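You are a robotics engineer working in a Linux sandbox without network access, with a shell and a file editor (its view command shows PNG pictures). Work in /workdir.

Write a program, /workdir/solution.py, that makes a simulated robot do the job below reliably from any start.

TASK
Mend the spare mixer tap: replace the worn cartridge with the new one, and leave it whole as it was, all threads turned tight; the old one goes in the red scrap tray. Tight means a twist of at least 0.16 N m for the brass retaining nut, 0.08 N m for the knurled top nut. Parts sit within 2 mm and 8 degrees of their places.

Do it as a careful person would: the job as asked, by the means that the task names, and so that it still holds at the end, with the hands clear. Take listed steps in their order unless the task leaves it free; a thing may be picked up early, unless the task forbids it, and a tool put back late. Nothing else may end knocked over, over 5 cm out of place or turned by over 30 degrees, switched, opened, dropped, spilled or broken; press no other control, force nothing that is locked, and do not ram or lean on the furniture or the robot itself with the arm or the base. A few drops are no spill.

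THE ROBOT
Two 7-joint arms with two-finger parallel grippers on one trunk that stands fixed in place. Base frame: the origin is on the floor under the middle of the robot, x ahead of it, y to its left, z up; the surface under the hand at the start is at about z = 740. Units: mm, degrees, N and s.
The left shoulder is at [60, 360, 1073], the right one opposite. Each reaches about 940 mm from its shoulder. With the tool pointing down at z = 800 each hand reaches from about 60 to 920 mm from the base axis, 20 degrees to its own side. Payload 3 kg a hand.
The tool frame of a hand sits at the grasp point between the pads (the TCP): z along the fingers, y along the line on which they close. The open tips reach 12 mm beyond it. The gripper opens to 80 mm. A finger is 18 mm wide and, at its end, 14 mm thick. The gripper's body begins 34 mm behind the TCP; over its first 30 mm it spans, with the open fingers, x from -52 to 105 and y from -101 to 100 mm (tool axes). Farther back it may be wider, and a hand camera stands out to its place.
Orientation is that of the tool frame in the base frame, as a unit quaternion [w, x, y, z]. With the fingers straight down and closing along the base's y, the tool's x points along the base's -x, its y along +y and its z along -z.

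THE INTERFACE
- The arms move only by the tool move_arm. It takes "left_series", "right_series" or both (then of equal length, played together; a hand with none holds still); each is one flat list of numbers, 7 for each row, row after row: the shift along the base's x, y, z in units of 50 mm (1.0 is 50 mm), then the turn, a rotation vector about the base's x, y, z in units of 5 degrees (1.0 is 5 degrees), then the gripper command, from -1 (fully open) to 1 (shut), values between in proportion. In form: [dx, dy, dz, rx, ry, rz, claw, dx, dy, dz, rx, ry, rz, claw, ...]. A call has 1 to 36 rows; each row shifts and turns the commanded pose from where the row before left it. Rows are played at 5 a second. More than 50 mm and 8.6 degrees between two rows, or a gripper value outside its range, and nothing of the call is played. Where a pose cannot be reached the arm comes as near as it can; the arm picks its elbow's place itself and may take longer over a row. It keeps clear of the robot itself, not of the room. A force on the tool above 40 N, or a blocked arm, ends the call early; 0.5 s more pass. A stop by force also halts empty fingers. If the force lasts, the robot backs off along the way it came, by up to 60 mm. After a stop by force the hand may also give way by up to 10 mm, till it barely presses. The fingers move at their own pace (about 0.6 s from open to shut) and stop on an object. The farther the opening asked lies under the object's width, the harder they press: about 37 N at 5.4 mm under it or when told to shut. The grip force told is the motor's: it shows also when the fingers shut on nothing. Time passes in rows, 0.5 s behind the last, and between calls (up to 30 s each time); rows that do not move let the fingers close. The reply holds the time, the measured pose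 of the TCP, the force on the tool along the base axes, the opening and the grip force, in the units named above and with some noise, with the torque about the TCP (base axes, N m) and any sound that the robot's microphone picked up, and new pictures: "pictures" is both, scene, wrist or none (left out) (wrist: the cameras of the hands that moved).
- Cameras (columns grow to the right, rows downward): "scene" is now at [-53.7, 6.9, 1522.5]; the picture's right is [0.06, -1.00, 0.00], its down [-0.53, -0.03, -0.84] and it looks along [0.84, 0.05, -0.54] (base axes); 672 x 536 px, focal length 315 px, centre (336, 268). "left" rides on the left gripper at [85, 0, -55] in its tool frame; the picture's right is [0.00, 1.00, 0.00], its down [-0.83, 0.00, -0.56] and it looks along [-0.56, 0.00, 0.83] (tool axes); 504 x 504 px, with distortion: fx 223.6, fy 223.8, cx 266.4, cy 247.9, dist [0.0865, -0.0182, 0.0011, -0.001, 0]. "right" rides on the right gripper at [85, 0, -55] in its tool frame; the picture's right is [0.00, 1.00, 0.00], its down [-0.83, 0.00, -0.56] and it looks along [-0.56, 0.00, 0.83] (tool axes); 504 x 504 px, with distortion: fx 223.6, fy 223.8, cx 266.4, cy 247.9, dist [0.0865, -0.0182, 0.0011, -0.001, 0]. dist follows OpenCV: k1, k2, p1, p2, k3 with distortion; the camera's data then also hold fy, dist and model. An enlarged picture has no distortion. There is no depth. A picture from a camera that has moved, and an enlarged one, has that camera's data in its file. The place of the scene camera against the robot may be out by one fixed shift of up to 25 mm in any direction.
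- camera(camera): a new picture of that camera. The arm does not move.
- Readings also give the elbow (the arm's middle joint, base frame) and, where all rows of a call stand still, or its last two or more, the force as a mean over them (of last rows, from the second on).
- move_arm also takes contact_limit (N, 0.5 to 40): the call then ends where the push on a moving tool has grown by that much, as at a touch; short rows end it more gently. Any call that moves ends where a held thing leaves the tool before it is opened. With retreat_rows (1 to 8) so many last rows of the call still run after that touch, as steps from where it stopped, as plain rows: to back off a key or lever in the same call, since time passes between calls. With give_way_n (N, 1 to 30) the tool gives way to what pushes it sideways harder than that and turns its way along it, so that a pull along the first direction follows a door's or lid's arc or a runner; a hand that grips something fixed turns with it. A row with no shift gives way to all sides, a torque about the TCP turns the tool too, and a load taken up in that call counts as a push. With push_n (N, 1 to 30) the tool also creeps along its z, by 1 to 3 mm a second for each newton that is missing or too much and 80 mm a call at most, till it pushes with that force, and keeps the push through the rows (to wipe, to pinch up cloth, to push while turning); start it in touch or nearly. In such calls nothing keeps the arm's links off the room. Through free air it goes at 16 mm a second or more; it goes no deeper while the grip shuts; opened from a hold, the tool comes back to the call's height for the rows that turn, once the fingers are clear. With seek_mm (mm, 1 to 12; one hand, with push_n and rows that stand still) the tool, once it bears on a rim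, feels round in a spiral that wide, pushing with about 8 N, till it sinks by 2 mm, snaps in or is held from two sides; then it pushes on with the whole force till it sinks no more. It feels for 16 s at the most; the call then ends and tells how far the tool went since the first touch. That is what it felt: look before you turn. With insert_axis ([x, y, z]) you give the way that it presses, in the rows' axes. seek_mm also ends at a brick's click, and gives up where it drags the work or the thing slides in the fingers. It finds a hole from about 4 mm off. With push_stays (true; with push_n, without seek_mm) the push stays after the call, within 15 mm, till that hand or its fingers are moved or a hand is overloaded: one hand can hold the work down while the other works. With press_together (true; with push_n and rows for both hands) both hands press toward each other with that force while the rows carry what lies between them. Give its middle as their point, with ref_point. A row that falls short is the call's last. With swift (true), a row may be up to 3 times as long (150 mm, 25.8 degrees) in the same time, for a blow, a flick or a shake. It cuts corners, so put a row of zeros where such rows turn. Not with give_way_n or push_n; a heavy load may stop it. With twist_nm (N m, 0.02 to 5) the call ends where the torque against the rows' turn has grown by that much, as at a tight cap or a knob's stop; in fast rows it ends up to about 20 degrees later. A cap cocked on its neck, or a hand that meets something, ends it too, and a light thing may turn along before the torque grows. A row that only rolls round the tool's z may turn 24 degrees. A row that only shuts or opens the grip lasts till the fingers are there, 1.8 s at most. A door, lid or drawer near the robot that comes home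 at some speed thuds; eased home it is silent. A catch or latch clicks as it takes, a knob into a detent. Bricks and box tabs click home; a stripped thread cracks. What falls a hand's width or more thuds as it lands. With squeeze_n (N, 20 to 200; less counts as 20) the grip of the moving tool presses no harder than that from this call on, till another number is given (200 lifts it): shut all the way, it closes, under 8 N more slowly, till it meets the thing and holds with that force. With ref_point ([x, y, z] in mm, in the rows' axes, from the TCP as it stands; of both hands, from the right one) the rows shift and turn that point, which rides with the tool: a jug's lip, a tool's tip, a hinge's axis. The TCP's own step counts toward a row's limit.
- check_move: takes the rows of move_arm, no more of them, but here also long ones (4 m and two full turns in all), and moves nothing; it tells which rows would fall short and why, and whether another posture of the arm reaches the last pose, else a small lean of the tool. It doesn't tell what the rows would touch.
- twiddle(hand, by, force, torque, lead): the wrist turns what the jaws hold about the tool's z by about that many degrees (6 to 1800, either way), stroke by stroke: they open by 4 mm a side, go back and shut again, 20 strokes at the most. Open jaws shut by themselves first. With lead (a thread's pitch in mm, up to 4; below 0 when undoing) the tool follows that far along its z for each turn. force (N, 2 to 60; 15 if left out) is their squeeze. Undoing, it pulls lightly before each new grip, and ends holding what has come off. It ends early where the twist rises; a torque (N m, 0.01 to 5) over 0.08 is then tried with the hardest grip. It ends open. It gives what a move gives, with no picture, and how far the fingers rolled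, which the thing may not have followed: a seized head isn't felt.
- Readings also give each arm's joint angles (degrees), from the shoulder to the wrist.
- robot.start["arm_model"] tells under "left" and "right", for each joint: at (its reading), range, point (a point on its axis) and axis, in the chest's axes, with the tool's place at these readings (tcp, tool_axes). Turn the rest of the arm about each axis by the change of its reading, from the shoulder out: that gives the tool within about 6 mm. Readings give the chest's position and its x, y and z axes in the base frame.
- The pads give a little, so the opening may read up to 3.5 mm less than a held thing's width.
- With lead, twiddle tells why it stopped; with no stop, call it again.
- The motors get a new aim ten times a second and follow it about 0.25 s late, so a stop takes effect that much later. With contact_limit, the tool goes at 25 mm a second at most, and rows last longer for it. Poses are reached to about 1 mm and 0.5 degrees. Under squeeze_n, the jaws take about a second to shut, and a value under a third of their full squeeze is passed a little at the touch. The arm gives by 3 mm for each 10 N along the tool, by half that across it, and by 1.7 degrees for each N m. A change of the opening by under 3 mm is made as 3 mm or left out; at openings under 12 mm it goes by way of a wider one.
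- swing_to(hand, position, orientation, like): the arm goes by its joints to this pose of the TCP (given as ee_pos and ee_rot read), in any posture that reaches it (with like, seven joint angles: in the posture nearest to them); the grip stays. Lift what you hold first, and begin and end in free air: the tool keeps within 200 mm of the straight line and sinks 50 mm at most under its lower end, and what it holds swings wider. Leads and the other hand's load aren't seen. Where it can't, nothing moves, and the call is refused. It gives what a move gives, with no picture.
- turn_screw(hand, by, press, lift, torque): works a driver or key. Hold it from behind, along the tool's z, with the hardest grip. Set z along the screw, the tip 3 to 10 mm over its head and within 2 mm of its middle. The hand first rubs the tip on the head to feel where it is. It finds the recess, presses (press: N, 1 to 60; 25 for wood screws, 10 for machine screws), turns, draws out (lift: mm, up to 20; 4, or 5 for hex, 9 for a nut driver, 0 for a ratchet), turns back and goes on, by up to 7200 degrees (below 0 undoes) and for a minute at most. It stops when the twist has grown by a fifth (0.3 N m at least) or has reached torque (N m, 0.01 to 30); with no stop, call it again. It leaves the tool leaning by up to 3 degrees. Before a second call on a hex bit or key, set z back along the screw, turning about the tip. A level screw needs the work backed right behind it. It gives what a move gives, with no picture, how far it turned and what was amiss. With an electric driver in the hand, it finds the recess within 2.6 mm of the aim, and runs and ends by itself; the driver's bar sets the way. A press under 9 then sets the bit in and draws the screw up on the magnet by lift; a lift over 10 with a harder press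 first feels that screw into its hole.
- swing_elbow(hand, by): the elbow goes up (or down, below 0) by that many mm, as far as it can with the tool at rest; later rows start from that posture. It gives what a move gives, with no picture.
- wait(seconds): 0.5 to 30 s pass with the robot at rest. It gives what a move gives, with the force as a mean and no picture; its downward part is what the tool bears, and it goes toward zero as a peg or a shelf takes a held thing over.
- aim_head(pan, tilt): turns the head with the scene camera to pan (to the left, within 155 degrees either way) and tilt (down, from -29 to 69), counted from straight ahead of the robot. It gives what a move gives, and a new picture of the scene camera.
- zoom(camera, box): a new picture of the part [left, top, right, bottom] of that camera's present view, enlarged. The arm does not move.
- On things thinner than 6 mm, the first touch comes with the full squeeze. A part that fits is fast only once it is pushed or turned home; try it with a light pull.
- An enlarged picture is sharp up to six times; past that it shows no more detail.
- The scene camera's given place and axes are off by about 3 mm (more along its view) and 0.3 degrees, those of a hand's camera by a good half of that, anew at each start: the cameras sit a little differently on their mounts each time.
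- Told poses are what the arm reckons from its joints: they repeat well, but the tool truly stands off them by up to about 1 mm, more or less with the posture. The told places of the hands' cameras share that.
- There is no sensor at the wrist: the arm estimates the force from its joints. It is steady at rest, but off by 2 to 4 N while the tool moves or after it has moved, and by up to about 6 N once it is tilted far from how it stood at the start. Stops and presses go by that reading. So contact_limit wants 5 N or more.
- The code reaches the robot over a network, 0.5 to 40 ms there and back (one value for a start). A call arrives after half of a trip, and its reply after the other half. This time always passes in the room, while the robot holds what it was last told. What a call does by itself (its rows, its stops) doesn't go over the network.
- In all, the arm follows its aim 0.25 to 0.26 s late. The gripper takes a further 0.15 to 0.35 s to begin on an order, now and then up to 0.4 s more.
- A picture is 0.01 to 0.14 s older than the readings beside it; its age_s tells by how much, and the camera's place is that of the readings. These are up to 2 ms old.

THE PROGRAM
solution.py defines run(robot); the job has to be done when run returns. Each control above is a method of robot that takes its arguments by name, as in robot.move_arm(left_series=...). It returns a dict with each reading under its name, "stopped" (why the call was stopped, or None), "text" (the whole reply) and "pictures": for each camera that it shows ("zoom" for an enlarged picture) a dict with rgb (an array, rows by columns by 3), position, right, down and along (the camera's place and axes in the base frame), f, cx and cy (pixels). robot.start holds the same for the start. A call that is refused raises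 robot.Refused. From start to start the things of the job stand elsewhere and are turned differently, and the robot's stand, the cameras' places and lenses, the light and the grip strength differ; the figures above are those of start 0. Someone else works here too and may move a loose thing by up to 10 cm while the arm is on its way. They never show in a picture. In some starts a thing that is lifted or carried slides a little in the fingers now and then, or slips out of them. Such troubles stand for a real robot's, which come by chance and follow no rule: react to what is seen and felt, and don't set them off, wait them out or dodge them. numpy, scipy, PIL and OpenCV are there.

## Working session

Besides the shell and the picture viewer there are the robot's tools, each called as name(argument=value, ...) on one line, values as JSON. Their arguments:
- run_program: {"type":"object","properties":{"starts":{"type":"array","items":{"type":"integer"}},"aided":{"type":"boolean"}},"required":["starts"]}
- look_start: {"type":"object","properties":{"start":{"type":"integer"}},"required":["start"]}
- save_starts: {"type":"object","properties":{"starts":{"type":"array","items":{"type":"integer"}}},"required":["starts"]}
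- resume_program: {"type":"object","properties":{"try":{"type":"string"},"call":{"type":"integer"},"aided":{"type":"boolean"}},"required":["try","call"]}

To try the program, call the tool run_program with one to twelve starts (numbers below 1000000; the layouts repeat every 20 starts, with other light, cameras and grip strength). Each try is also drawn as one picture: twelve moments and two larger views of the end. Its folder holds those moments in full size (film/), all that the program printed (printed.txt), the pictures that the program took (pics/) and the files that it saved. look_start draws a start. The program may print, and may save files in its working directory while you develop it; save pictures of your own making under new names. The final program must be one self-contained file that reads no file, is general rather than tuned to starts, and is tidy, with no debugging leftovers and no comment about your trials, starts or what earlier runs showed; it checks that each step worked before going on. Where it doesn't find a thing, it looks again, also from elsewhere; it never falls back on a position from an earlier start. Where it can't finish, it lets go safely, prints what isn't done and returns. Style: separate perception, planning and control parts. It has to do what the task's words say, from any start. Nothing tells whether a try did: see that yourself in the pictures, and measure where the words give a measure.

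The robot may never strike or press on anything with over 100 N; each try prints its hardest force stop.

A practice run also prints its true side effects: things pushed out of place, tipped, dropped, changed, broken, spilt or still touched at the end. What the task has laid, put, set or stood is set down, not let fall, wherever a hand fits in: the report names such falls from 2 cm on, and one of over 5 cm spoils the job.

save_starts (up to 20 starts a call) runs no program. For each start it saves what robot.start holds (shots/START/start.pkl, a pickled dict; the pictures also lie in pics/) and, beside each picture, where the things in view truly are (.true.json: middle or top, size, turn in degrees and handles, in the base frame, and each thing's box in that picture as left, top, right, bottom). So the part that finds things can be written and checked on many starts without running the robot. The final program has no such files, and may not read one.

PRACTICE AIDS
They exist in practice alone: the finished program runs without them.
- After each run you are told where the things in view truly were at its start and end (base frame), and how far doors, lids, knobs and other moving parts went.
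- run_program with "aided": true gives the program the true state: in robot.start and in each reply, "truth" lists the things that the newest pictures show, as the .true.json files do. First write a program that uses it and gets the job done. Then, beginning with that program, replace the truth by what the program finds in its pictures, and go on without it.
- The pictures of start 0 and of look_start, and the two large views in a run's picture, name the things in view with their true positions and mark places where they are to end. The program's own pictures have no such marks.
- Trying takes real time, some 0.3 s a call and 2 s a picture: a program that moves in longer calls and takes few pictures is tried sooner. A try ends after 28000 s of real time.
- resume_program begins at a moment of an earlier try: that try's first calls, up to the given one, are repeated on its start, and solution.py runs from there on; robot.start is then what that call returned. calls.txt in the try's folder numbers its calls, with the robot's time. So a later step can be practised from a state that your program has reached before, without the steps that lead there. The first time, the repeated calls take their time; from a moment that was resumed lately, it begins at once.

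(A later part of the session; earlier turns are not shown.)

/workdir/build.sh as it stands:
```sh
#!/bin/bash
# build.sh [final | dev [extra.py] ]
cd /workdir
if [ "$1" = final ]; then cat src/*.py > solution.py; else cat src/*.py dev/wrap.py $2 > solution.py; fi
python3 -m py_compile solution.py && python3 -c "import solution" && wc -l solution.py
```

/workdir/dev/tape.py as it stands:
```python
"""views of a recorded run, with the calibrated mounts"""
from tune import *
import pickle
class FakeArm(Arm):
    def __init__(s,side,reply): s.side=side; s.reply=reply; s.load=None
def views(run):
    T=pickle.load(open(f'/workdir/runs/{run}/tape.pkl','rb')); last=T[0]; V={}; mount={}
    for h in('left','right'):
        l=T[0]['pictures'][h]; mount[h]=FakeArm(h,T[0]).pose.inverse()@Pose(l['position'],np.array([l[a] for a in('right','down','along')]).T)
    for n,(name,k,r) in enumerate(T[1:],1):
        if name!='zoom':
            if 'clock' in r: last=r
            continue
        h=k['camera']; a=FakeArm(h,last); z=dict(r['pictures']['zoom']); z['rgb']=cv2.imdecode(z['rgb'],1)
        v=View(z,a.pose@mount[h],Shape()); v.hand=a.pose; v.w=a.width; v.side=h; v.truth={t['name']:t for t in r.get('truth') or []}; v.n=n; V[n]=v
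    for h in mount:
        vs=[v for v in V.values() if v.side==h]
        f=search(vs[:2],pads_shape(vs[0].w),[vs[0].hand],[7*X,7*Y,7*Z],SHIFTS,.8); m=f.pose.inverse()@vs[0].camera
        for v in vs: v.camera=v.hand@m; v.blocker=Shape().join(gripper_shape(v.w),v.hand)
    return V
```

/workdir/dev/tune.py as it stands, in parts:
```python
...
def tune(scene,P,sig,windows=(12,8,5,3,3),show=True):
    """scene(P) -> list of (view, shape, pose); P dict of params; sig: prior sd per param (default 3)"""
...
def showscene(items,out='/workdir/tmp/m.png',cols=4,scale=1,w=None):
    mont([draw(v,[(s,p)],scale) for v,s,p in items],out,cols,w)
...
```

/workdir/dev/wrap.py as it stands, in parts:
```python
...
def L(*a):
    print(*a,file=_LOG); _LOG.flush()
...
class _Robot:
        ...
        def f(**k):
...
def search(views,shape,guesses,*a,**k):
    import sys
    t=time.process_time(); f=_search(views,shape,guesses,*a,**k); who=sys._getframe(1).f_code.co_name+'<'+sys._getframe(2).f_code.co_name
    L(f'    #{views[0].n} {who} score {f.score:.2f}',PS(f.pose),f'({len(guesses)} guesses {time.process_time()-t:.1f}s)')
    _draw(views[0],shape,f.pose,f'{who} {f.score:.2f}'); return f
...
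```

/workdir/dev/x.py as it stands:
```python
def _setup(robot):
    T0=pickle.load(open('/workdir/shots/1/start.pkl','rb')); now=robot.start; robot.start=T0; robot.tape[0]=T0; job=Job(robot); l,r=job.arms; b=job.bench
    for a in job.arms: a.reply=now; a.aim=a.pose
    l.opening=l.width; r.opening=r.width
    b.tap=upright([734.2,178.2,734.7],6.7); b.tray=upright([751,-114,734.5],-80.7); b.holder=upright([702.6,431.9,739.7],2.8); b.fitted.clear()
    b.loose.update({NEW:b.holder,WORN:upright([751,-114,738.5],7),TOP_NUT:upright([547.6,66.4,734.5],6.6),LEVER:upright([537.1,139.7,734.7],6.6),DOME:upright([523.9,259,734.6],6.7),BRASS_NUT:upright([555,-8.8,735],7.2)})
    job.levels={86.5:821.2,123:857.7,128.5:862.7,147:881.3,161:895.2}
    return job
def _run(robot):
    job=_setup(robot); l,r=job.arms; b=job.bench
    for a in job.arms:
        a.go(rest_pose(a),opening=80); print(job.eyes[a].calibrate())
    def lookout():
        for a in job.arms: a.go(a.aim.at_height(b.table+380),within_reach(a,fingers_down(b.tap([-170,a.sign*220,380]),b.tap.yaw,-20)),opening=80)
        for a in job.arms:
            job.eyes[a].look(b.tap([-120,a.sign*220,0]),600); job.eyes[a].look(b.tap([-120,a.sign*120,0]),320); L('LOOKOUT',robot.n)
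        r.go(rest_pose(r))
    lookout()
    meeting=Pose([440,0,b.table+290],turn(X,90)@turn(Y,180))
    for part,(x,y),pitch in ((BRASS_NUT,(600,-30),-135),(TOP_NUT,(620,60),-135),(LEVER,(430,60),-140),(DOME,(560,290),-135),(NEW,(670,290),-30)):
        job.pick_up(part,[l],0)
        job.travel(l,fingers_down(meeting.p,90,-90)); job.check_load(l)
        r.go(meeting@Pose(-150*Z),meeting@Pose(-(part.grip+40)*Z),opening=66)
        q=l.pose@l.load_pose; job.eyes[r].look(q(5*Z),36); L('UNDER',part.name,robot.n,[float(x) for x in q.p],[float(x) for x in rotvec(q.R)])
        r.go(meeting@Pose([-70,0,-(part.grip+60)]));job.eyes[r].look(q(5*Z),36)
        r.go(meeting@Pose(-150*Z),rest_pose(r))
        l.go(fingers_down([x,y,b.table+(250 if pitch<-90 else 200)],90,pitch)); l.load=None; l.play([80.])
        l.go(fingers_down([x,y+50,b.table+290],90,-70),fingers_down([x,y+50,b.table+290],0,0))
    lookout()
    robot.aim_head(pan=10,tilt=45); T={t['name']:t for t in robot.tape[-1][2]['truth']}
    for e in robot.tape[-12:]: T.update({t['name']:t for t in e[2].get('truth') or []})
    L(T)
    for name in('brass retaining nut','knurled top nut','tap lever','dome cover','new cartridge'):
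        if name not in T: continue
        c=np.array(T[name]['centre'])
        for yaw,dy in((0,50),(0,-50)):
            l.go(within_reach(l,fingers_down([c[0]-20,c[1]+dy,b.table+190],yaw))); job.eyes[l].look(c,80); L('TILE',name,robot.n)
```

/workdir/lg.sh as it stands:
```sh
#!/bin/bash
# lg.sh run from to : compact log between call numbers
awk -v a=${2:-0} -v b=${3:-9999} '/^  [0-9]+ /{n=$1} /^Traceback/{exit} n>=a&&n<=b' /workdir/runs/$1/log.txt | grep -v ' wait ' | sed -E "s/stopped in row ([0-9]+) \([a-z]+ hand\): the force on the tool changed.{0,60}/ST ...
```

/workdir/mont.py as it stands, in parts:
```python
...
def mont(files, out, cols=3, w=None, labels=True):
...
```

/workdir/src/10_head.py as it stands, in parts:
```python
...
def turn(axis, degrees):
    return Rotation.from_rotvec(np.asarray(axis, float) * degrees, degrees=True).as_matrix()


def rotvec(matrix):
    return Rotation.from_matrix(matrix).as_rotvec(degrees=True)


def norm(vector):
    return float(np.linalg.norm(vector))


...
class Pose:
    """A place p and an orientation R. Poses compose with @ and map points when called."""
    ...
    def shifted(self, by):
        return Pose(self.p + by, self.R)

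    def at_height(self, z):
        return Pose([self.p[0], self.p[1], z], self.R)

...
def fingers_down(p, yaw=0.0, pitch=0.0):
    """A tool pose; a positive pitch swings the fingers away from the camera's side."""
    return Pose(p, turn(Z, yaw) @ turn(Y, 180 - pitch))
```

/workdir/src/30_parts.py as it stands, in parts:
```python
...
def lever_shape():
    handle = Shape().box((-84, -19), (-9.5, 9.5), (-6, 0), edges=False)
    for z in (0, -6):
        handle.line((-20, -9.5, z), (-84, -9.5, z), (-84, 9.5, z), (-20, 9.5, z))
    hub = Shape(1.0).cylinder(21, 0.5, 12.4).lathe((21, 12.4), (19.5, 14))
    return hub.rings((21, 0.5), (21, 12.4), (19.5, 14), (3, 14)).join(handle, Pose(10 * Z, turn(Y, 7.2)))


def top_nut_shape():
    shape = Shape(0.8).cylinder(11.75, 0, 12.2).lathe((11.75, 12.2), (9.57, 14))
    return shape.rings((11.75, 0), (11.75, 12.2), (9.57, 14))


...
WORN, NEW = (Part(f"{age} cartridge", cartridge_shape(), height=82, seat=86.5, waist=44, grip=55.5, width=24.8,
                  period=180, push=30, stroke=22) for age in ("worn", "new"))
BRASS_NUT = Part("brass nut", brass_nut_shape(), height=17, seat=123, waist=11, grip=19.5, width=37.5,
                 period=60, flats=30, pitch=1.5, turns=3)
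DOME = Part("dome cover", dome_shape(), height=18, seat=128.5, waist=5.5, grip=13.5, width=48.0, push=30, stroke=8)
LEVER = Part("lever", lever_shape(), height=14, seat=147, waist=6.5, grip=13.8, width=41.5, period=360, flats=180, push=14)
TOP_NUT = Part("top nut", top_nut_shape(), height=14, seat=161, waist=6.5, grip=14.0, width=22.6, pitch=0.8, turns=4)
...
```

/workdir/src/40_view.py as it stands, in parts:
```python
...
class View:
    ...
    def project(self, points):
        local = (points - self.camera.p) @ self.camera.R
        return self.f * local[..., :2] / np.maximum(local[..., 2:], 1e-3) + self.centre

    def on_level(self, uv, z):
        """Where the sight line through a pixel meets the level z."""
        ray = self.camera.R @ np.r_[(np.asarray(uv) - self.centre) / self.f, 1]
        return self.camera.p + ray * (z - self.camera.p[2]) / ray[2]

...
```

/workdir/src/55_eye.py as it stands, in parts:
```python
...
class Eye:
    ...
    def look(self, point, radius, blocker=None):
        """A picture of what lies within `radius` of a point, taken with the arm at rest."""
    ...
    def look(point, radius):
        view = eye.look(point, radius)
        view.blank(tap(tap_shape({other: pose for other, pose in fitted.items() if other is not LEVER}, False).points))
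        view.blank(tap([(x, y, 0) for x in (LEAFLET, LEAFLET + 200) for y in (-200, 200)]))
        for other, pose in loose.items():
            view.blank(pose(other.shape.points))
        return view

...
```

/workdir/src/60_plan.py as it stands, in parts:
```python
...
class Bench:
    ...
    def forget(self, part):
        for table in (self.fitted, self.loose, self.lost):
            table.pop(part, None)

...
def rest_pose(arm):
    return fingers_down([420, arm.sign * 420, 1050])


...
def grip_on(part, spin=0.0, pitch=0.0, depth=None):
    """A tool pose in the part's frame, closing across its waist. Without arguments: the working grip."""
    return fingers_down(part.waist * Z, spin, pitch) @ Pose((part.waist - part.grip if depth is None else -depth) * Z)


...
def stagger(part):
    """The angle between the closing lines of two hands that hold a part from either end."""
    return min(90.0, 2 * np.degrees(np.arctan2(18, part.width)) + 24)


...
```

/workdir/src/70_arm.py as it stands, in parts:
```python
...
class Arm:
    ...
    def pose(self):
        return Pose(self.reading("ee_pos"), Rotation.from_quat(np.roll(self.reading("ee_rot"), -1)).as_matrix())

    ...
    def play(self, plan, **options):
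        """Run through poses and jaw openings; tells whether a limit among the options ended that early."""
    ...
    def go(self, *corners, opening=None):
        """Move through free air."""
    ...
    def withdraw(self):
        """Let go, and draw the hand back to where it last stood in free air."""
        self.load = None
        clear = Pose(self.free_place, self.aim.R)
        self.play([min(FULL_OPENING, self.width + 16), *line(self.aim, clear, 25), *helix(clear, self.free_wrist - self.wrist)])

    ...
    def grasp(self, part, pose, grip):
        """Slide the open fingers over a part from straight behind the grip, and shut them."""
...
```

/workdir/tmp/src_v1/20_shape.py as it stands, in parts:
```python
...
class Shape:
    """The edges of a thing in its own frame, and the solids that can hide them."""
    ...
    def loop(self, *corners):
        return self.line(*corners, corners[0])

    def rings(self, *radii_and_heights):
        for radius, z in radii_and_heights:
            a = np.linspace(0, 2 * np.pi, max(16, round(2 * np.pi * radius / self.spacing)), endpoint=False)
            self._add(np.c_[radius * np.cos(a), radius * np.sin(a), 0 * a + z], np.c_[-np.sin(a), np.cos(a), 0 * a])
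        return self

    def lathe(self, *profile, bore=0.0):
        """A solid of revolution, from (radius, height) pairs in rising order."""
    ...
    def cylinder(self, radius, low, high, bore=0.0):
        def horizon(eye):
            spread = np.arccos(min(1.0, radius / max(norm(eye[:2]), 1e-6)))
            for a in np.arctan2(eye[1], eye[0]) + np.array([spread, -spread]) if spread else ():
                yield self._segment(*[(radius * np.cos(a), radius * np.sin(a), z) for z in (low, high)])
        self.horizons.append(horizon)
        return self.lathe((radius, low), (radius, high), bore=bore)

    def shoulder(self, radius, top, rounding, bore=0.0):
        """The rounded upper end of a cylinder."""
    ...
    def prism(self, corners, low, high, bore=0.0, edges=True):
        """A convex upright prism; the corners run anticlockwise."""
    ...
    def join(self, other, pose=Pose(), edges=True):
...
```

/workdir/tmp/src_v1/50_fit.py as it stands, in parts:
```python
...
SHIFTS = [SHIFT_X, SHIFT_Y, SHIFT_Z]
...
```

```bash
cd /workdir && python3 - <<'E'
s=open('dev/x.py').read()
s=s.replace("((BRASS_NUT,(600,-30),-135),(TOP_NUT,(620,60),-135),(LEVER,(430,60),-140),(DOME,(560,290),-135),(NEW,(670,290),-30))","((BRASS_NUT,(600,-30),-90),(TOP_NUT,(620,60),180),(LEVER,(430,60),180),(DOME,(560,190),180),(NEW,(660,290),-20))")
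a=s.index("        r.go(meeting@Pose(-150*Z),rest_pose(r))"); b=s.index("    lookout()\n    robot.aim")
s=s[:a]+'''        if pitch==180:
            g=q@grip_on(part,0,180,7)
            g=min((g@Pose(0*Z,turn(Z,k+sg*stagger(part))) for k in(0,180) for sg in(1,-1)),key=lambda g:norm(rotvec(g.R@meeting.R.T)))
            if part is LEVER: g=min((q@grip_on(part,0,180,7)@Pose(0*Z,turn(Z,k+45)) for k in(0,180)),key=lambda g:norm(rotvec(g.R@meeting.R.T)))
            try: r.grasp(part,q,g)
            except Trouble as e: L(e); r.play([0.])
            l.free_place=l.aim(-120*Z); l.withdraw(); l.go(rest_pose(l))
            r.go(fingers_down([x,y,b.table+200]),fingers_down([x,y,b.table+60])); job.eyes[r].look(r.aim.p,34); r.load=None; r.play([80.]); r.go(r.aim.at_height(1000),rest_pose(r))
            continue
        r.go(meeting@Pose(-150*Z),rest_pose(r))
        l.go(fingers_down([500,0,b.table+280],90,pitch),fingers_down([x,y,b.table+280],90,pitch),fingers_down([x,y,b.table+200],90,pitch)); l.load=None; l.play([80.])
        l.go(fingers_down([x,y,b.table+290],90,pitch),fingers_down([x,y,b.table+290],0,0))
'''+s[b:]
open('dev/x.py','w').write(s)
E
./build.sh dev dev/x.py
```

```text
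1566 solution.py
```

resume_program(try="016_start1", call=134, aided=true)

```text
start 1: the program ran to its end; ended at 431 s after 118 calls; force stops 0; side effects: bt dome is still touched; picture: runs/028_start1/film.png
truly, at the start (base frame, mm): spare mixer tap middle [723.0, 177.0, 799.0], turned -83.0 degrees; new cartridge middle [703.0, 431.0, 781.0], turned -87.0 degrees; tap lever middle [702.0, 174.0, 892.0], turned -83.0 degrees; dome cover middle [734.0, 178.0, 872.0], turned -83.0 degrees; knurled top nut middle [734.0, 178.0, 902.0], turned -83.0 degrees; red scrap tray top [751.0, -114.0, 739.0], turned -81.0 degrees; scrap tray middle [751.0, -114.0, 747.0], turned -81.0 degrees; spares tray middle [703.0, 431.0, 744.0], turned -87.0 degrees
truly, at the end (base frame, mm): spare mixer tap middle [723.0, 177.0, 799.0], turned -83.0 degrees; new cartridge middle [703.0, 431.0, 781.0], turned -87.0 degrees; tap lever middle [459.0, 89.0, 742.0], turned -48.0 degrees; brass retaining nut middle [597.0, -80.0, 744.0], turned -11.0 degrees; dome cover middle [533.0, 148.0, 944.0], turned 21.0 degrees; knurled top nut middle [620.0, 60.0, 742.0], turned -4.0 degrees; worn cartridge middle [751.0, -114.0, 780.0], turned -83.0 degrees; red scrap tray top [751.0, -114.0, 739.0], turned -81.0 degrees; spares tray middle [703.0, 431.0, 744.0], turned -87.0 degrees; scrap tray middle [751.0, -114.0, 747.0], turned -81.0 degrees; leaflet middle [956.0, 204.0, 868.0], turned -83.0 degrees
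True
True
^^^^^^^^^^^^^^^^^^^^^^^^^^^^^^^^^^^^^^^^^^^^^^^^^^^^^^
  File "solution.py", line 1064, in go
    self.play(plan)
    ~~~~~~~~~^^^^^^
  File "solution.py", line 1046, in play
    raise Trouble(f"the {self.side} arm was stopped: {stopped}")
<run_path>.Trouble: the right arm was stopped: out of reach
```

```bash
cd /workdir && grep -E 'UNDER|LOOK' runs/028_start1/log.txt | cut -c1-200; grep 'out of reach' runs/028_start1/log.txt | head -2 | cut -c1-400; python3 - <<'E'
import pickle,cv2,numpy as np,re
T=pickle.load(open('runs/028_start1/tape.pkl','rb'))
print([l for l in T[-1][2]['text'].split('\n') if 'reach' in l], T[-1][2]['right_joint angles'])
ns=[int(re.search(r'(\d+) \[',l).group(1)) for l in open('runs/028_start1/log.txt') if l.startswith('UNDER')]
g=lambda n:cv2.resize(cv2.imdecode(T[n][2]['pictures']['zoom']['rgb'],1)[...,::-1],(440,440))
nx=lambda n:next(k for k in range(n+1,999) if T[k][0]=='zoom')
cv2.imwrite('tmp/m.png',np.vstack([np.hstack([g(n) for n in ns]),np.hstack([g(nx(n)) for n in ns])]))
E
```

```text
LOOKOUT 13
LOOKOUT 16
UNDER brass nut 31 [439.881685403936, -18.60861818737455, 1024.6348451064382] [-69.66677525764968, 69.38821524721332, 69.19823963993908]
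UNDER top nut 52 [439.4292247822401, -13.455475483141488, 1023.3492872374202] [-68.6193788746808, 69.37829675407166, 69.0396171831269]
UNDER lever 80 [439.39973611276895, -14.448003449043222, 1025.3625663563614] [-69.39524380316304, 68.65417090394756, 69.14903807198426]
UNDER dome cover 108 [439.4513542394527, -14.502763224016617, 1024.6829135863795] [-69.04780804747622, 68.8820413916989, 69.36056808314514]
  118 move r n17  t 431.0 [533.6 144.6 955. ] yaw -5.3 tilt 19.9 q7 81.0 F [0.6, 2.9, -2.6] Tz -0.09 w 47.9 g 33.0 ['right hand out of reach, approached as far as the arm can: row 10 (row 10: joint 1 at its end (1 is at the sho']
<run_path>.Trouble: the right arm was stopped: out of reach
['right hand out of reach, approached as far as the arm can: row 10 (row 10: joint 1 at its end (1 is at the shoulder); short by 13.0 mm and 5.0 degrees)'] [163.8, -72.1, -97.3, 97.9, -65.1, 62.3, 81.0]
```

View /workdir/tmp/m.png

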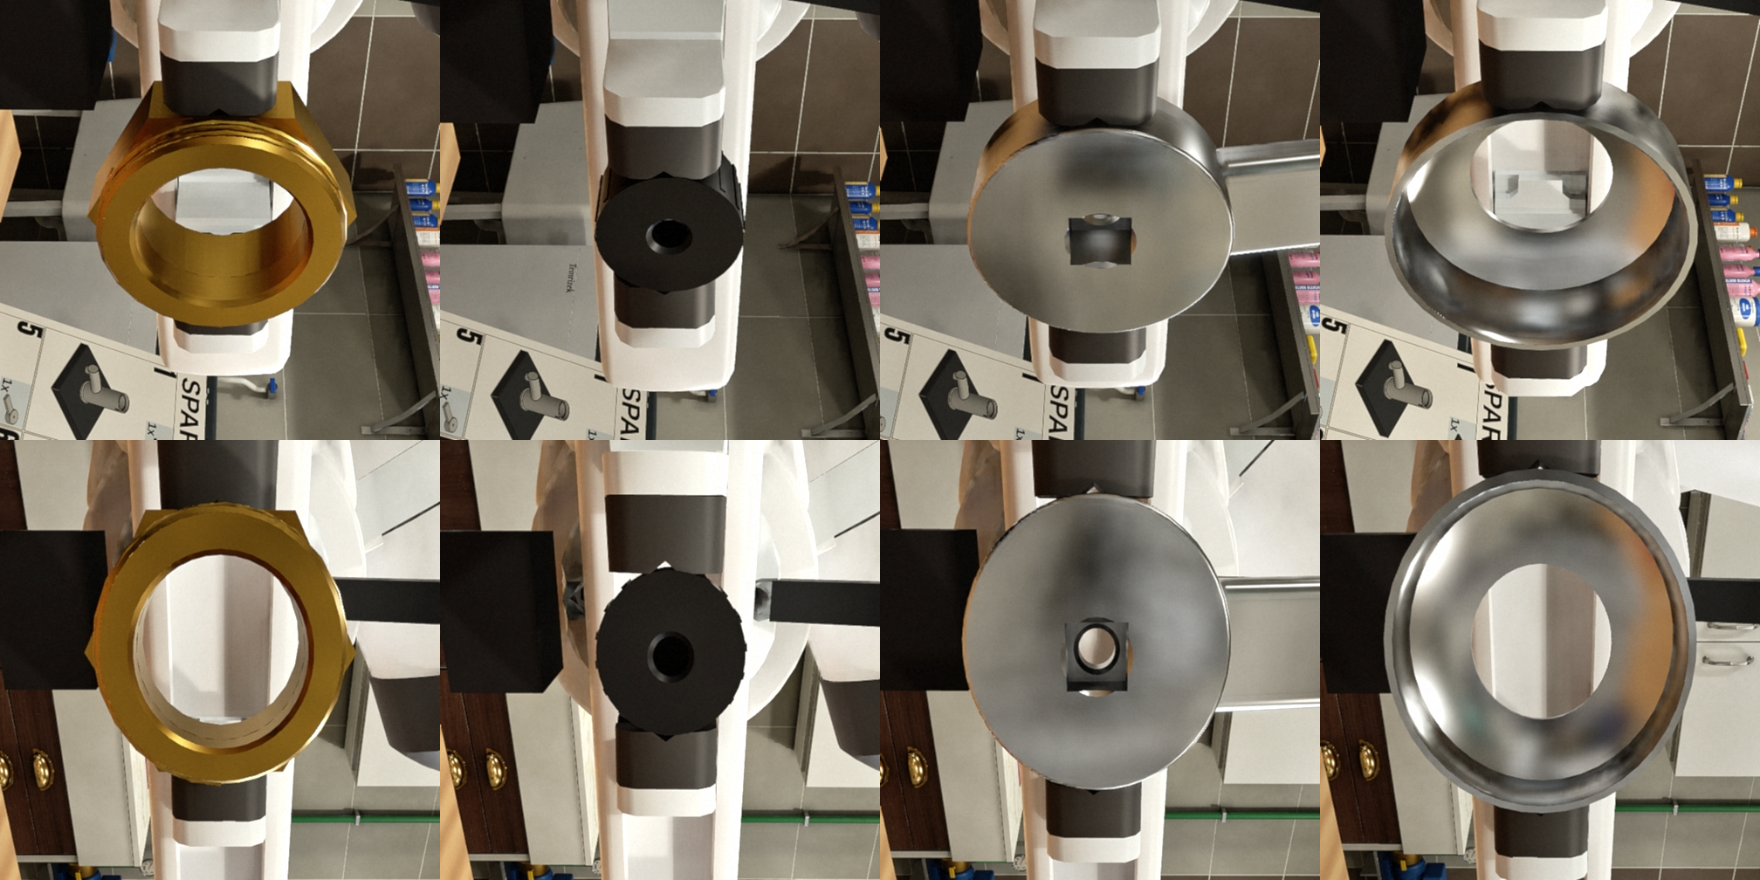

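```bash
cd /workdir && cat > dev/u1.py <<'E'
from tape import *
import re
V=views('028_start1'); U={}
for l in open('/workdir/runs/028_start1/log.txt'):
    if l.startswith('UNDER'):
        m=re.match(r'UNDER (.*?) (\d+) (\[.*?\]) (\[.*\])',l); n=int(m[2]); U[m[1]]=([V[n],V[min(k for k in V if k>n)]],Pose(eval(m[3]),turn(eval(m[4]),1)))
def brass(P):
    corners = [turn(Z, a)[:2, 0] * 19 / np.cos(np.pi / 6) for a in range(0, 360, 60)]
    return Shape(1.0).prism(corners, 6, 17, bore=13.45).lathe((P['a'], 0), (20.2,1),(20.2, 6), bore=13.45).rings((13.45, 17), (P['b'], 0),(P['a'],0))
def top(P): return top_nut_shape().rings((P['a'],0))
def lever(P): return lever_shape().loop(*[(x*P['a'],y*P['a'],0) for x,y in((1,1),(-1,1),(-1,-1),(1,-1))])
def dome(P):
    shape = Shape(1.0).cylinder(24.5, 0, 10.75, bore=23.4).shoulder(24.5, 15.5, 4.75, bore=22.6)
    return shape.lathe((19.7, 15.4), (12.6, 18), bore=12.45).rings((12.45, 18), (24.5, 0),(P['a'],0),(P['b'],P['c']))
items=[]
for name,fn,P in(('brass nut',brass,dict(a=19.3,b=14.5)),('top nut',top,dict(a=3.6)),('lever',lever,dict(a=4.8)),('dome cover',dome,dict(a=23.3,b=22.3,c=12))):
    vs,q=U[name]; f=search(vs,fn(P),[q],[3*X,3*Y,3*Z],SHIFTS,1); print(name,f.score,f.pose.p-q.p)
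    sc=lambda P:[(v,fn(P),f.pose.shifted([P['x'],P['y'],P['z']])) for v in vs]
    R=tune(sc,dict(P,x=0,y=0,z=0),{},(5,4,3,3)); items+=sc(R)
showscene(items[0::2]+items[1::2],w=440)
E
cd dev && python3 u1.py; cd ..; python3 - <<'E'
s=open('dev/x.py').read()
a=s.index("    for a in job.arms:\n        a.go(rest_pose(a),opening=80)")
s=s[:a]+'''    def swing(a):
        q=rest_pose(a); a.reply=robot.swing_to(hand=a.side,position=[float(x) for x in q.p],orientation=[0.,0.,1.,0.],like=[0,-12,0,130,0,60,0]); a.aim=a.pose
    r.opening=0.; swing(r); r.go(fingers_down([560,190,b.table+200]),fingers_down([560,190,b.table+60])); r.play([80.]); r.go(r.aim.at_height(1000)); swing(r); swing(l)
    for p in(TOP_NUT,LEVER,DOME,BRASS_NUT): b.forget(p)
'''+s[a:]
s=s.replace("((BRASS_NUT,(600,-30),-90),(TOP_NUT,(620,60),180),(LEVER,(430,60),180),(DOME,(560,190),180),(NEW,(660,290),-20))","((NEW,(660,290),-20),)").replace("    lookout()\n    meeting","    meeting")
open('dev/x.py','w').write(s)
E
./build.sh dev dev/x.py
```

```text
brass nut 0.7550624012947083 [ 0.   -0.06  0.2 ]
{'a': 19.32, 'b': 14.33, 'x': -0.07, 'y': -0.17, 'z': 0.01} rms 1.17 inl 0.69
top nut 0.7566844820976257 [-0.05  1.43  1.62]
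{'a': 3.68, 'x': 0.0, 'y': 0.03, 'z': -0.0} rms 1.07 inl 0.64
lever 0.8329347372055054 [ 0.18  0.74 -0.16]
{'a': 4.8, 'x': 0.0, 'y': 0.02, 'z': -0.0} rms 1.12 inl 0.73
dome cover 0.7880058288574219 [0.8  0.54 0.38]
{'a': 23.14, 'b': 22.48, 'c': 12.38, 'x': -0.06, 'y': -0.13, 'z': -0.02} rms 1.02 inl 0.78
1569 solution.py
```

View /workdir/tmp/m.png

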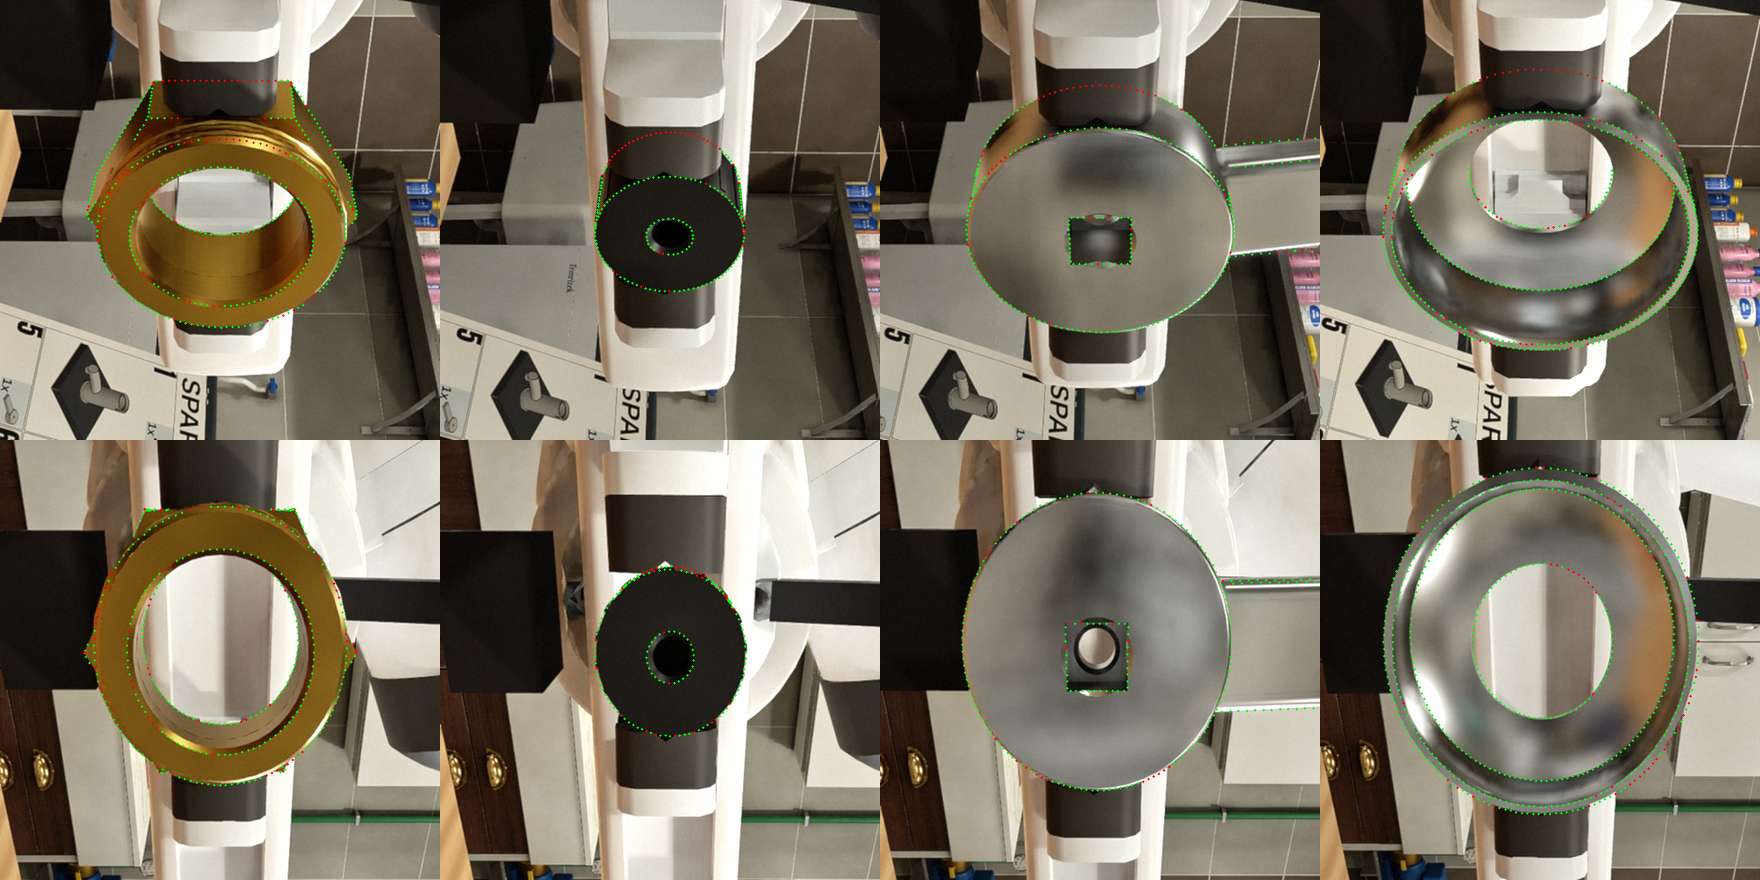

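resume_program(try="028_start1", call=252, aided=true)

```text
start 1: the program ran to its end; ended at 539 s after 75 calls; force stops 0; side effects: none; picture: runs/029_start1/film.png
truly, at the start (base frame, mm): spare mixer tap middle [723.0, 177.0, 799.0], turned -83.0 degrees; new cartridge middle [703.0, 431.0, 781.0], turned -87.0 degrees; tap lever middle [702.0, 174.0, 892.0], turned -83.0 degrees; dome cover middle [734.0, 178.0, 872.0], turned -83.0 degrees; knurled top nut middle [734.0, 178.0, 902.0], turned -83.0 degrees; red scrap tray top [751.0, -114.0, 739.0], turned -81.0 degrees; scrap tray middle [751.0, -114.0, 747.0], turned -81.0 degrees; spares tray middle [703.0, 431.0, 744.0], turned -87.0 degrees
truly, at the end (base frame, mm): spare mixer tap middle [723.0, 177.0, 799.0], turned -83.0 degrees; new cartridge middle [668.0, 214.0, 794.0], turned 3.0 degrees; tap lever middle [459.0, 89.0, 742.0], turned -48.0 degrees; brass retaining nut middle [597.0, -80.0, 744.0], turned -11.0 degrees; dome cover middle [560.0, 190.0, 744.0], turned 26.0 degrees; knurled top nut middle [620.0, 60.0, 742.0], turned -4.0 degrees; worn cartridge middle [751.0, -114.0, 780.0], turned -83.0 degrees; red scrap tray top [751.0, -114.0, 739.0], turned -81.0 degrees; leaflet middle [956.0, 204.0, 868.0], turned -83.0 degrees; spares tray middle [703.0, 432.0, 744.0], turned -87.0 degrees; scrap tray middle [751.0, -114.0, 747.0], turned -81.0 degrees
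True
True
```

```bash
cd /workdir && grep -E 'UNDER|LOOK|TILE|swin' runs/029_start1/log.txt | cut -c1-150; grep '^{' runs/029_start1/log.txt | cut -c1-700; cat > dev/u2.py <<'E'
from tape import *
A=views('028_start1'); B=views('029_start1')
nb=[int(l.split()[1]) for l in open('/workdir/runs/029_start1/log.txt') if l.startswith('LOOK')]
ims=[];ds=[]
for a,b in((12,nb[0]-1),(13,nb[0]),(15,nb[1]-1),(16,nb[1])):
    a,b=A[a],B[b]; uv=np.float32([(100,100),(400,100),(400,400),(100,400)])
    H=cv2.getPerspectiveTransform(np.float32([a.project(b.on_level(p,745)) for p in uv]),uv)
    w=cv2.warpPerspective(a.rgb,H,(504,504)); d=np.abs(np.log(w+25.)-np.log(b.rgb+25.))
    ims.append(b.rgb); ds.append(np.clip(d*500,0,255).astype(np.uint8))
mont(ims+ds,'/workdir/tmp/m.png',4,480)
E
cd dev; python3 u2.py
```

```text
  1 swin r n0 {'hand': 'right', 'position': [420.0, -420.0, 1050.0], 'orientation': [0.0, 0.0, 1.0, 0.0], 'like': [0, -12, 0, 130, 0, 60, 0]} t 436.9 
  5 swin r n0 {'hand': 'right', 'position': [420.0, -420.0, 1050.0], 'orientation': [0.0, 0.0, 1.0, 0.0], 'like': [0, -12, 0, 130, 0, 60, 0]} t 447.0 
  6 swin l n0 {'hand': 'left', 'position': [420.0, 420.0, 1050.0], 'orientation': [0.0, 0.0, 1.0, 0.0], 'like': [0, -12, 0, 130, 0, 60, 0]} t 451.4 [ 
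UNDER new cartridge 28 [440.84629399572646, -54.276832840691505, 1022.6356023527936] [-68.98878922661947, 67.7739791122464, 68.75527045485647]
LOOKOUT 40
LOOKOUT 43
TILE brass retaining nut 48
TILE brass retaining nut 51
TILE knurled top nut 54
TILE knurled top nut 57
TILE tap lever 60
TILE tap lever 63
TILE dome cover 66
TILE dome cover 69
TILE new cartridge 72
TILE new cartridge 75
{'spare mixer tap': {'name': 'spare mixer tap', 'centre': [723.0, 177.0, 799.0], 'size': [160.0, 192.0, 128.0], 'yaw': -83.0, 'tilt': 0, 'foot_top_z': [735.0, 863.0]}, 'new cartridge': {'name': 'new cartridge', 'centre': [668.0, 214.0, 794.0], 'size': [35.0, 35.0, 82.0], 'yaw': 3.0, 'tilt': 54, 'foot_top_z': [753.0, 835.0]}, 'tap lever': {'name': 'tap lever', 'centre': [459.0, 89.0, 742.0], 'size': [42.0, 106.0, 23.0], 'yaw': -48.0, 'tilt': 175, 'foot_top_z': [726.0, 758.0]}, 'brass retaining nut': {'name': 'brass retaining nut', 'centre': [597.0, -80.0, 744.0], 'size': [39.0, 44.0, 17.0], 'yaw': -11.0, 'tilt': 0, 'foot_top_z': [735.0, 752.0]}, 'dome cover': {'name': 'dome cover', 'centre': 
```

View /workdir/tmp/m.png

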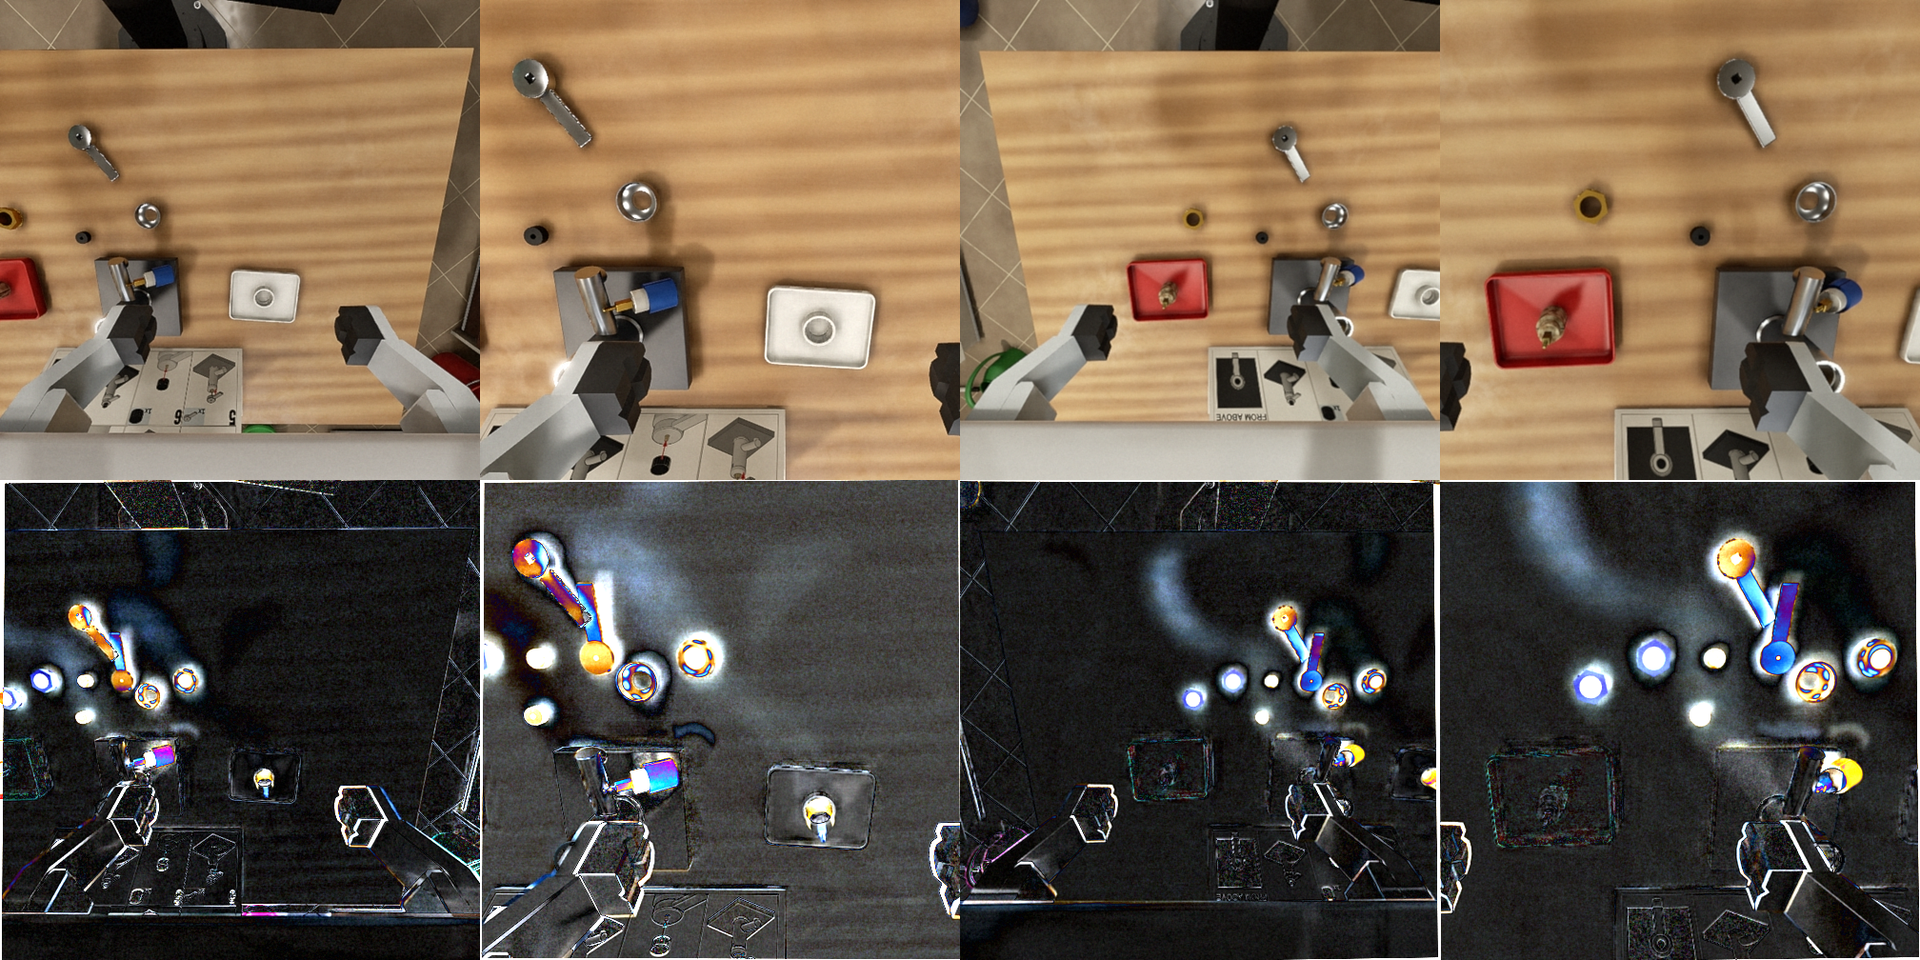

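```bash
cd /workdir && cat > dev/stats.py <<'E'
import sys,glob,re,collections,numpy as np
S=collections.defaultdict(list)
for f in sorted(sum((glob.glob(f'/workdir/runs/{a}_start*/log.txt') for a in sys.argv[1:]),[])):
    step='survey'; last=None; pend={}
    for l in open(f):
        m=re.match(r'> (remove|scrap|install) (.*)',l)
        if m: step=m[1][:3]+' '+m[2].strip()[:5]
        m=re.match(r'\s+#(\d+) (\S+) score (\S+)',l)
        if m:
            k=(step,m[2].replace('<<genexpr>','<fitted'))
            if last==(k,m[1]): S[k][-1]=max(S[k][-1],float(m[3]))
            else: S[k].append(float(m[3]))
            last=(k,m[1])
        m=re.search(r'= seat.*yaw (\S+) tilt (\S+) rise (\S+)',l)
        if m and step.startswith('ins') and m[3]!='None': S[(step,'~rise')].append(float(m[3])); S[(step,'~yaw')].append(float(m[1]))
R=collections.defaultdict(list)
for (a,b),v in S.items(): R[a].append(f"{b.split('<')[-1][:7] if b.startswith('fit_') else b.split('<')[0][-9:]} {min(v):.2f}/{np.median(v):.2f}/{max(v):.2f}")
for a,v in R.items(): print(a,'|',' | '.join(v))
E
python3 dev/stats.py 026; python3 - <<'E'
import pickle
for s in (6,3,8):
    T=pickle.load(open(f'/workdir/runs/026_start{s}/tape.pkl','rb')); out=[];last=None
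    for n,(name,k,r) in enumerate(T[1:],1):
        t={x['name']:x for x in r.get('truth') or []}
        v=tuple((t[x]['yaw'],t[x]['tilt']) if x in t else None for x in('tap lever','new cartridge'))
        if v!=last and n>140 and v[0]: out.append((n,v)); last=v
    print(s,out[-7:])
E
W=170 ./lg.sh 026_start6 250; grep -h -m2 check_move runs/*/log.txt | sort -u | head -3 | cut -c1-260
```

```text
survey | calibrate 0.89/0.93/0.96 | sweep 0.08/0.57/0.85 | sweep 0.65/0.69/0.72 | sweep 0.48/0.88/0.94
rem top n | ure_stand 0.72/0.74/0.78 | sure_neck 0.74/0.78/0.80 | fitted 0.77/0.82/0.87 | held_pose 0.80/0.86/0.89
rem lever | ure_stand 0.60/0.63/0.69 | sure_neck 0.54/0.58/0.63 | fitted 0.81/0.86/0.90 | held_pose 0.79/0.84/0.85 | sweep 0.65/0.65/0.65 | pot_stray 0.75/0.75/0.75
rem dome  | ure_stand 0.69/0.79/0.84 | sure_neck 0.69/0.84/0.86 | fitted 0.82/0.88/0.90 | held_pose 0.85/0.91/0.97
rem brass | ure_stand 0.76/0.80/0.84 | sure_neck 0.75/0.85/0.88 | fitted 0.88/0.91/0.93 | held_pose 0.87/0.89/0.92
scr worn  | ure_stand 0.67/0.77/0.81 | sure_neck 0.61/0.83/0.87 | fitted 0.77/0.84/0.87 | held_pose 0.67/0.71/0.80 | measure 0.63/0.77/0.88 | sweep 0.74/0.83/0.96 | sweep 0.25/0.34/0.36 | pot_stray 0.40/0.54/0.67
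ins new c | measure 0.77/0.81/0.92 | ure_stand 0.48/0.75/0.85 | sure_neck 0.40/0.87/0.98 | held_pose 0.65/0.78/0.87 | fitted 0.24/0.82/0.90 | ~rise 0.57/0.96/25.69 | ~yaw -5.40/0.70/1.70 | sweep 0.38/0.38/0.38 | pot_stray 0.52/0.52/0.52
ins brass | measure 0.84/0.89/0.90 | ure_stand 0.70/0.76/0.79 | sure_neck 0.64/0.81/0.91 | held_pose 0.84/0.88/0.91 | fitted 0.86/0.89/0.92 | ~rise -0.17/0.01/0.19 | ~yaw -2.30/-1.30/-0.70
ins dome  | measure 0.83/0.89/0.95 | ure_stand 0.70/0.77/0.80 | sure_neck 0.66/0.81/0.86 | held_pose 0.77/0.87/0.88 | fitted 0.80/0.83/0.87 | ~rise -0.04/0.13/0.33 | ~yaw -0.30/0.10/0.30
ins lever | measure 0.56/0.91/0.96 | sweep 0.51/0.56/0.68 | pot_stray 0.67/0.72/0.76 | ure_stand 0.61/0.79/0.87 | sure_neck 0.16/0.59/0.95 | held_pose 0.23/0.84/0.86 | fitted 0.86/0.88/0.88 | ~rise -0.09/0.19/0.46 | ~yaw -0.50/-0.40/-0.30 | hand_ov 0.22/0.22/0.22
ins top n | measure 0.87/0.89/0.92 | ure_stand 0.59/0.68/0.84 | sure_neck 0.61/0.77/0.88 | held_pose 0.84/0.86/0.88 | fitted 0.77/0.83/0.83 | ~rise -0.08/0.13/1.14 | ~yaw -0.20/0.10/0.30
6 [(259, ((-85.0, 2), (-89.0, 0))), (260, ((-86.0, 2), (-89.0, 0))), (261, ((-85.0, 2), (-89.0, 0))), (264, ((-84.0, 2), (-88.0, 0))), (265, ((-84.0, 1), (-88.0, 0))), (266, ((-83.0, 1), (-88.0, 0))), (267, ((-84.0, 1), (-88.0, 0)))]
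3 [(259, ((-91.0, 4), (-91.0, 0))), (260, ((-92.0, 3), (-91.0, 0))), (261, ((-91.0, 2), (-91.0, 0))), (263, ((-92.0, 1), (-91.0, 0))), (264, ((-86.0, 1), (-90.0, 0))), (265, ((-87.0, 2), (-90.0, 0))), (267, ((-87.0, 1), (-90.0, 0)))]
8 [(283, ((-90.0, 2), (-93.0, 0))), (284, ((-89.0, 2), (-93.0, 0))), (286, ((-90.0, 1), (-92.0, 0))), (287, ((-88.0, 1), (-92.0, 0))), (288, ((-89.0, 1), (-92.0, 0))), (289, ((-88.0, 2), (-92.0, 0))), (290, ((-88.0, 1), (-92.0, 0)))]
 250 l n16 cl: 8.0 t 452.3 [753.8 75.5 914.5] yaw 0.0 tilt 0.4 q7 23.3 F [-1.0, 0.2, 1.8] Tz 0.19 w 22.5 g 34.3 [STOPF 6
 251 l n6 squeeze_n: 200 t 455.4 [752.8 75.1 914.2] yaw 60.0 tilt 0.3 q7 79.4 F [0.3, 0.1, 0.7] Tz -0.02 w 22.1 g 34.8 
 252 l n13 twist_nm: 0.5 t 458.6 [753.1 75.3 913.7] yaw 143.2 tilt 0.5 q7 -179.5 F [1.9, -0.7, 1.5] Tz 0.07 w 22.1 g 34.5 
 253 l n14 squeeze_n: 200 t 463.5 [752.3 75.2 913.5] yaw 23.8 tilt 0.3 q7 45.1 F [-1.0, 0.7, 0.1] Tz -0.03 w 22.3 g 34.7 
 254 l n11 twist_nm: 0.5 t 466.3 [753.1 75.4 913. ] yaw 141.5 tilt 0.5 q7 -181.6 F [2.4, 0.8, 0.5] Tz 0.03 w 22.3 g 34.9 
 255 l n14 squeeze_n: 200 t 470.8 [752.6 75.1 913. ] yaw 21.7 tilt 0.2 q7 42.9 F [-1.8, 2.3, 0.4] Tz 0.13 w 22.6 g 35.0 
 256 l n11 twist_nm: 0.5 t 473.6 [753.2 75.3 912.4] yaw 141.2 tilt 0.3 q7 -182.0 F [1.1, 0.0, 2.4] Tz 0.03 w 22.6 g 34.9 
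 257 l n14 squeeze_n: 200 t 478.5 [752.2 75. 912.8] yaw 21.8 tilt 0.0 q7 43.0 F [-1.6, 2.1, 0.7] Tz 0.04 w 22.2 g 35.0 
 258 l n11 twist_nm: 0.5 t 481.2 [753.4 75.2 912.3] yaw 141.4 tilt 0.5 q7 -182.0 F [2.3, 2.5, 1.0] Tz -0.02 w 22.1 g 35.1 
 259 l n14 squeeze_n: 200 t 485.8 [752.3 75.2 911.5] yaw 21.7 tilt 0.3 q7 42.5 F [-0.2, 0.2, -0.1] Tz 0.03 w 22.4 g 35.2 
 260 l n11 twist_nm: 0.5 t 488.5 [753.2 75. 911.1] yaw 142.0 tilt 0.4 q7 -181.5 F [3.5, 1.8, 1.0] Tz 0.0 w 22.3 g 34.7 
 261 l n14 squeeze_n: 200 t 493.1 [752.4 75.2 911.5] yaw 22.4 tilt 0.3 q7 43.1 F [-0.2, 0.3, -0.6] Tz 0.15 w 22.6 g 34.9 
 262 l n7 twist_nm: 0.5 t 495.0 [753.1 76. 911.1] yaw -130.3 tilt 0.3 q7 -99.0 F [2.3, 1.9, 0.7] Tz -0.05 w 22.6 g 34.7 
 263 twid l n0 hand: left, by: 400, torque: 0.12, lead: 0.8 t 508.0 [752.8 75.6 911.2] yaw -109.3 tilt 0.6 q7 -79.4 F [0.2, 0.0, -0.4] Tz 0.07 w 36.4 g 0.2 [fingers rolle
 264 l n9 squeeze_n: 200 t 511.2 [753.1 75.5 910.9] yaw 10.7 tilt 0.4 q7 32.4 F [-0.6, 1.6, 1.8] Tz 0.08 w 22.6 g 34.9 
 265 twid l n0 hand: left, by: 400, torque: 0.12, lead: 0.8 t 522.9 [753. 75.5 911. ] yaw 6.7 tilt 0.3 q7 28.6 F [0.0, 0.1, 0.2] Tz 0.26 w 35.9 g 0.1 [fingers rolled: 2.0
 266 l n7 squeeze_n: 200 t 525.7 [752.9 75.4 910.9] yaw 84.9 tilt 0.4 q7 101.8 F [-2.3, 1.8, 0.5] Tz 0.04 w 22.5 g 35.4 
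 267 l n8 t 527.8 [753.2 75.6 911. ] yaw 25.2 tilt 0.2 q7 46.1 F [-5.5, 1.3, -0.3] Tz 0.24 w 22.3 g 35.0 
 268 l n4 t 529.6 [753.2 75.1 940.7] yaw 2.1 tilt 0.1 q7 24.6 F [-0.9, 0.3, -0.1] Tz 0.07 w 38.3 g 0.0 
 269 l n2 t 531.0 [753. 75.4 940.1] yaw -0.1 tilt 0.1 q7 22.5 F [-0.8, -0.1, 0.6] Tz 0.04 w 66.3 g 0.1 
 #271 measure_stand<find_tap score 0.60 [752.18 75.34 737.54] yaw -0.3 tilt 0.0 
 #271 measure_stand<find_tap score 0.59 [752.13 75.34 737.61] yaw -0.3 tilt 0.0 
 #272 measure_neck<find_tap score 0.61 [752.6 75.34 737.16] yaw -0.3 tilt 0.0 
 #272 fit_part<<genexpr> score 0.83 [752.38 75.43 898.41] yaw 0.0 tilt 0.0 
 = seat top nut [-0.22 0.08 161.25] yaw 0.3 tilt 0.0 rise 0.75
> stand_clear 
 273 l n11 t 535.8 [419.3 418.8 1049.4] yaw -0.0 tilt 0.2 q7 -3.2 F [-0.1, 0.4, -0.2] Tz -0.15 w 66.3 g 0.1 
```

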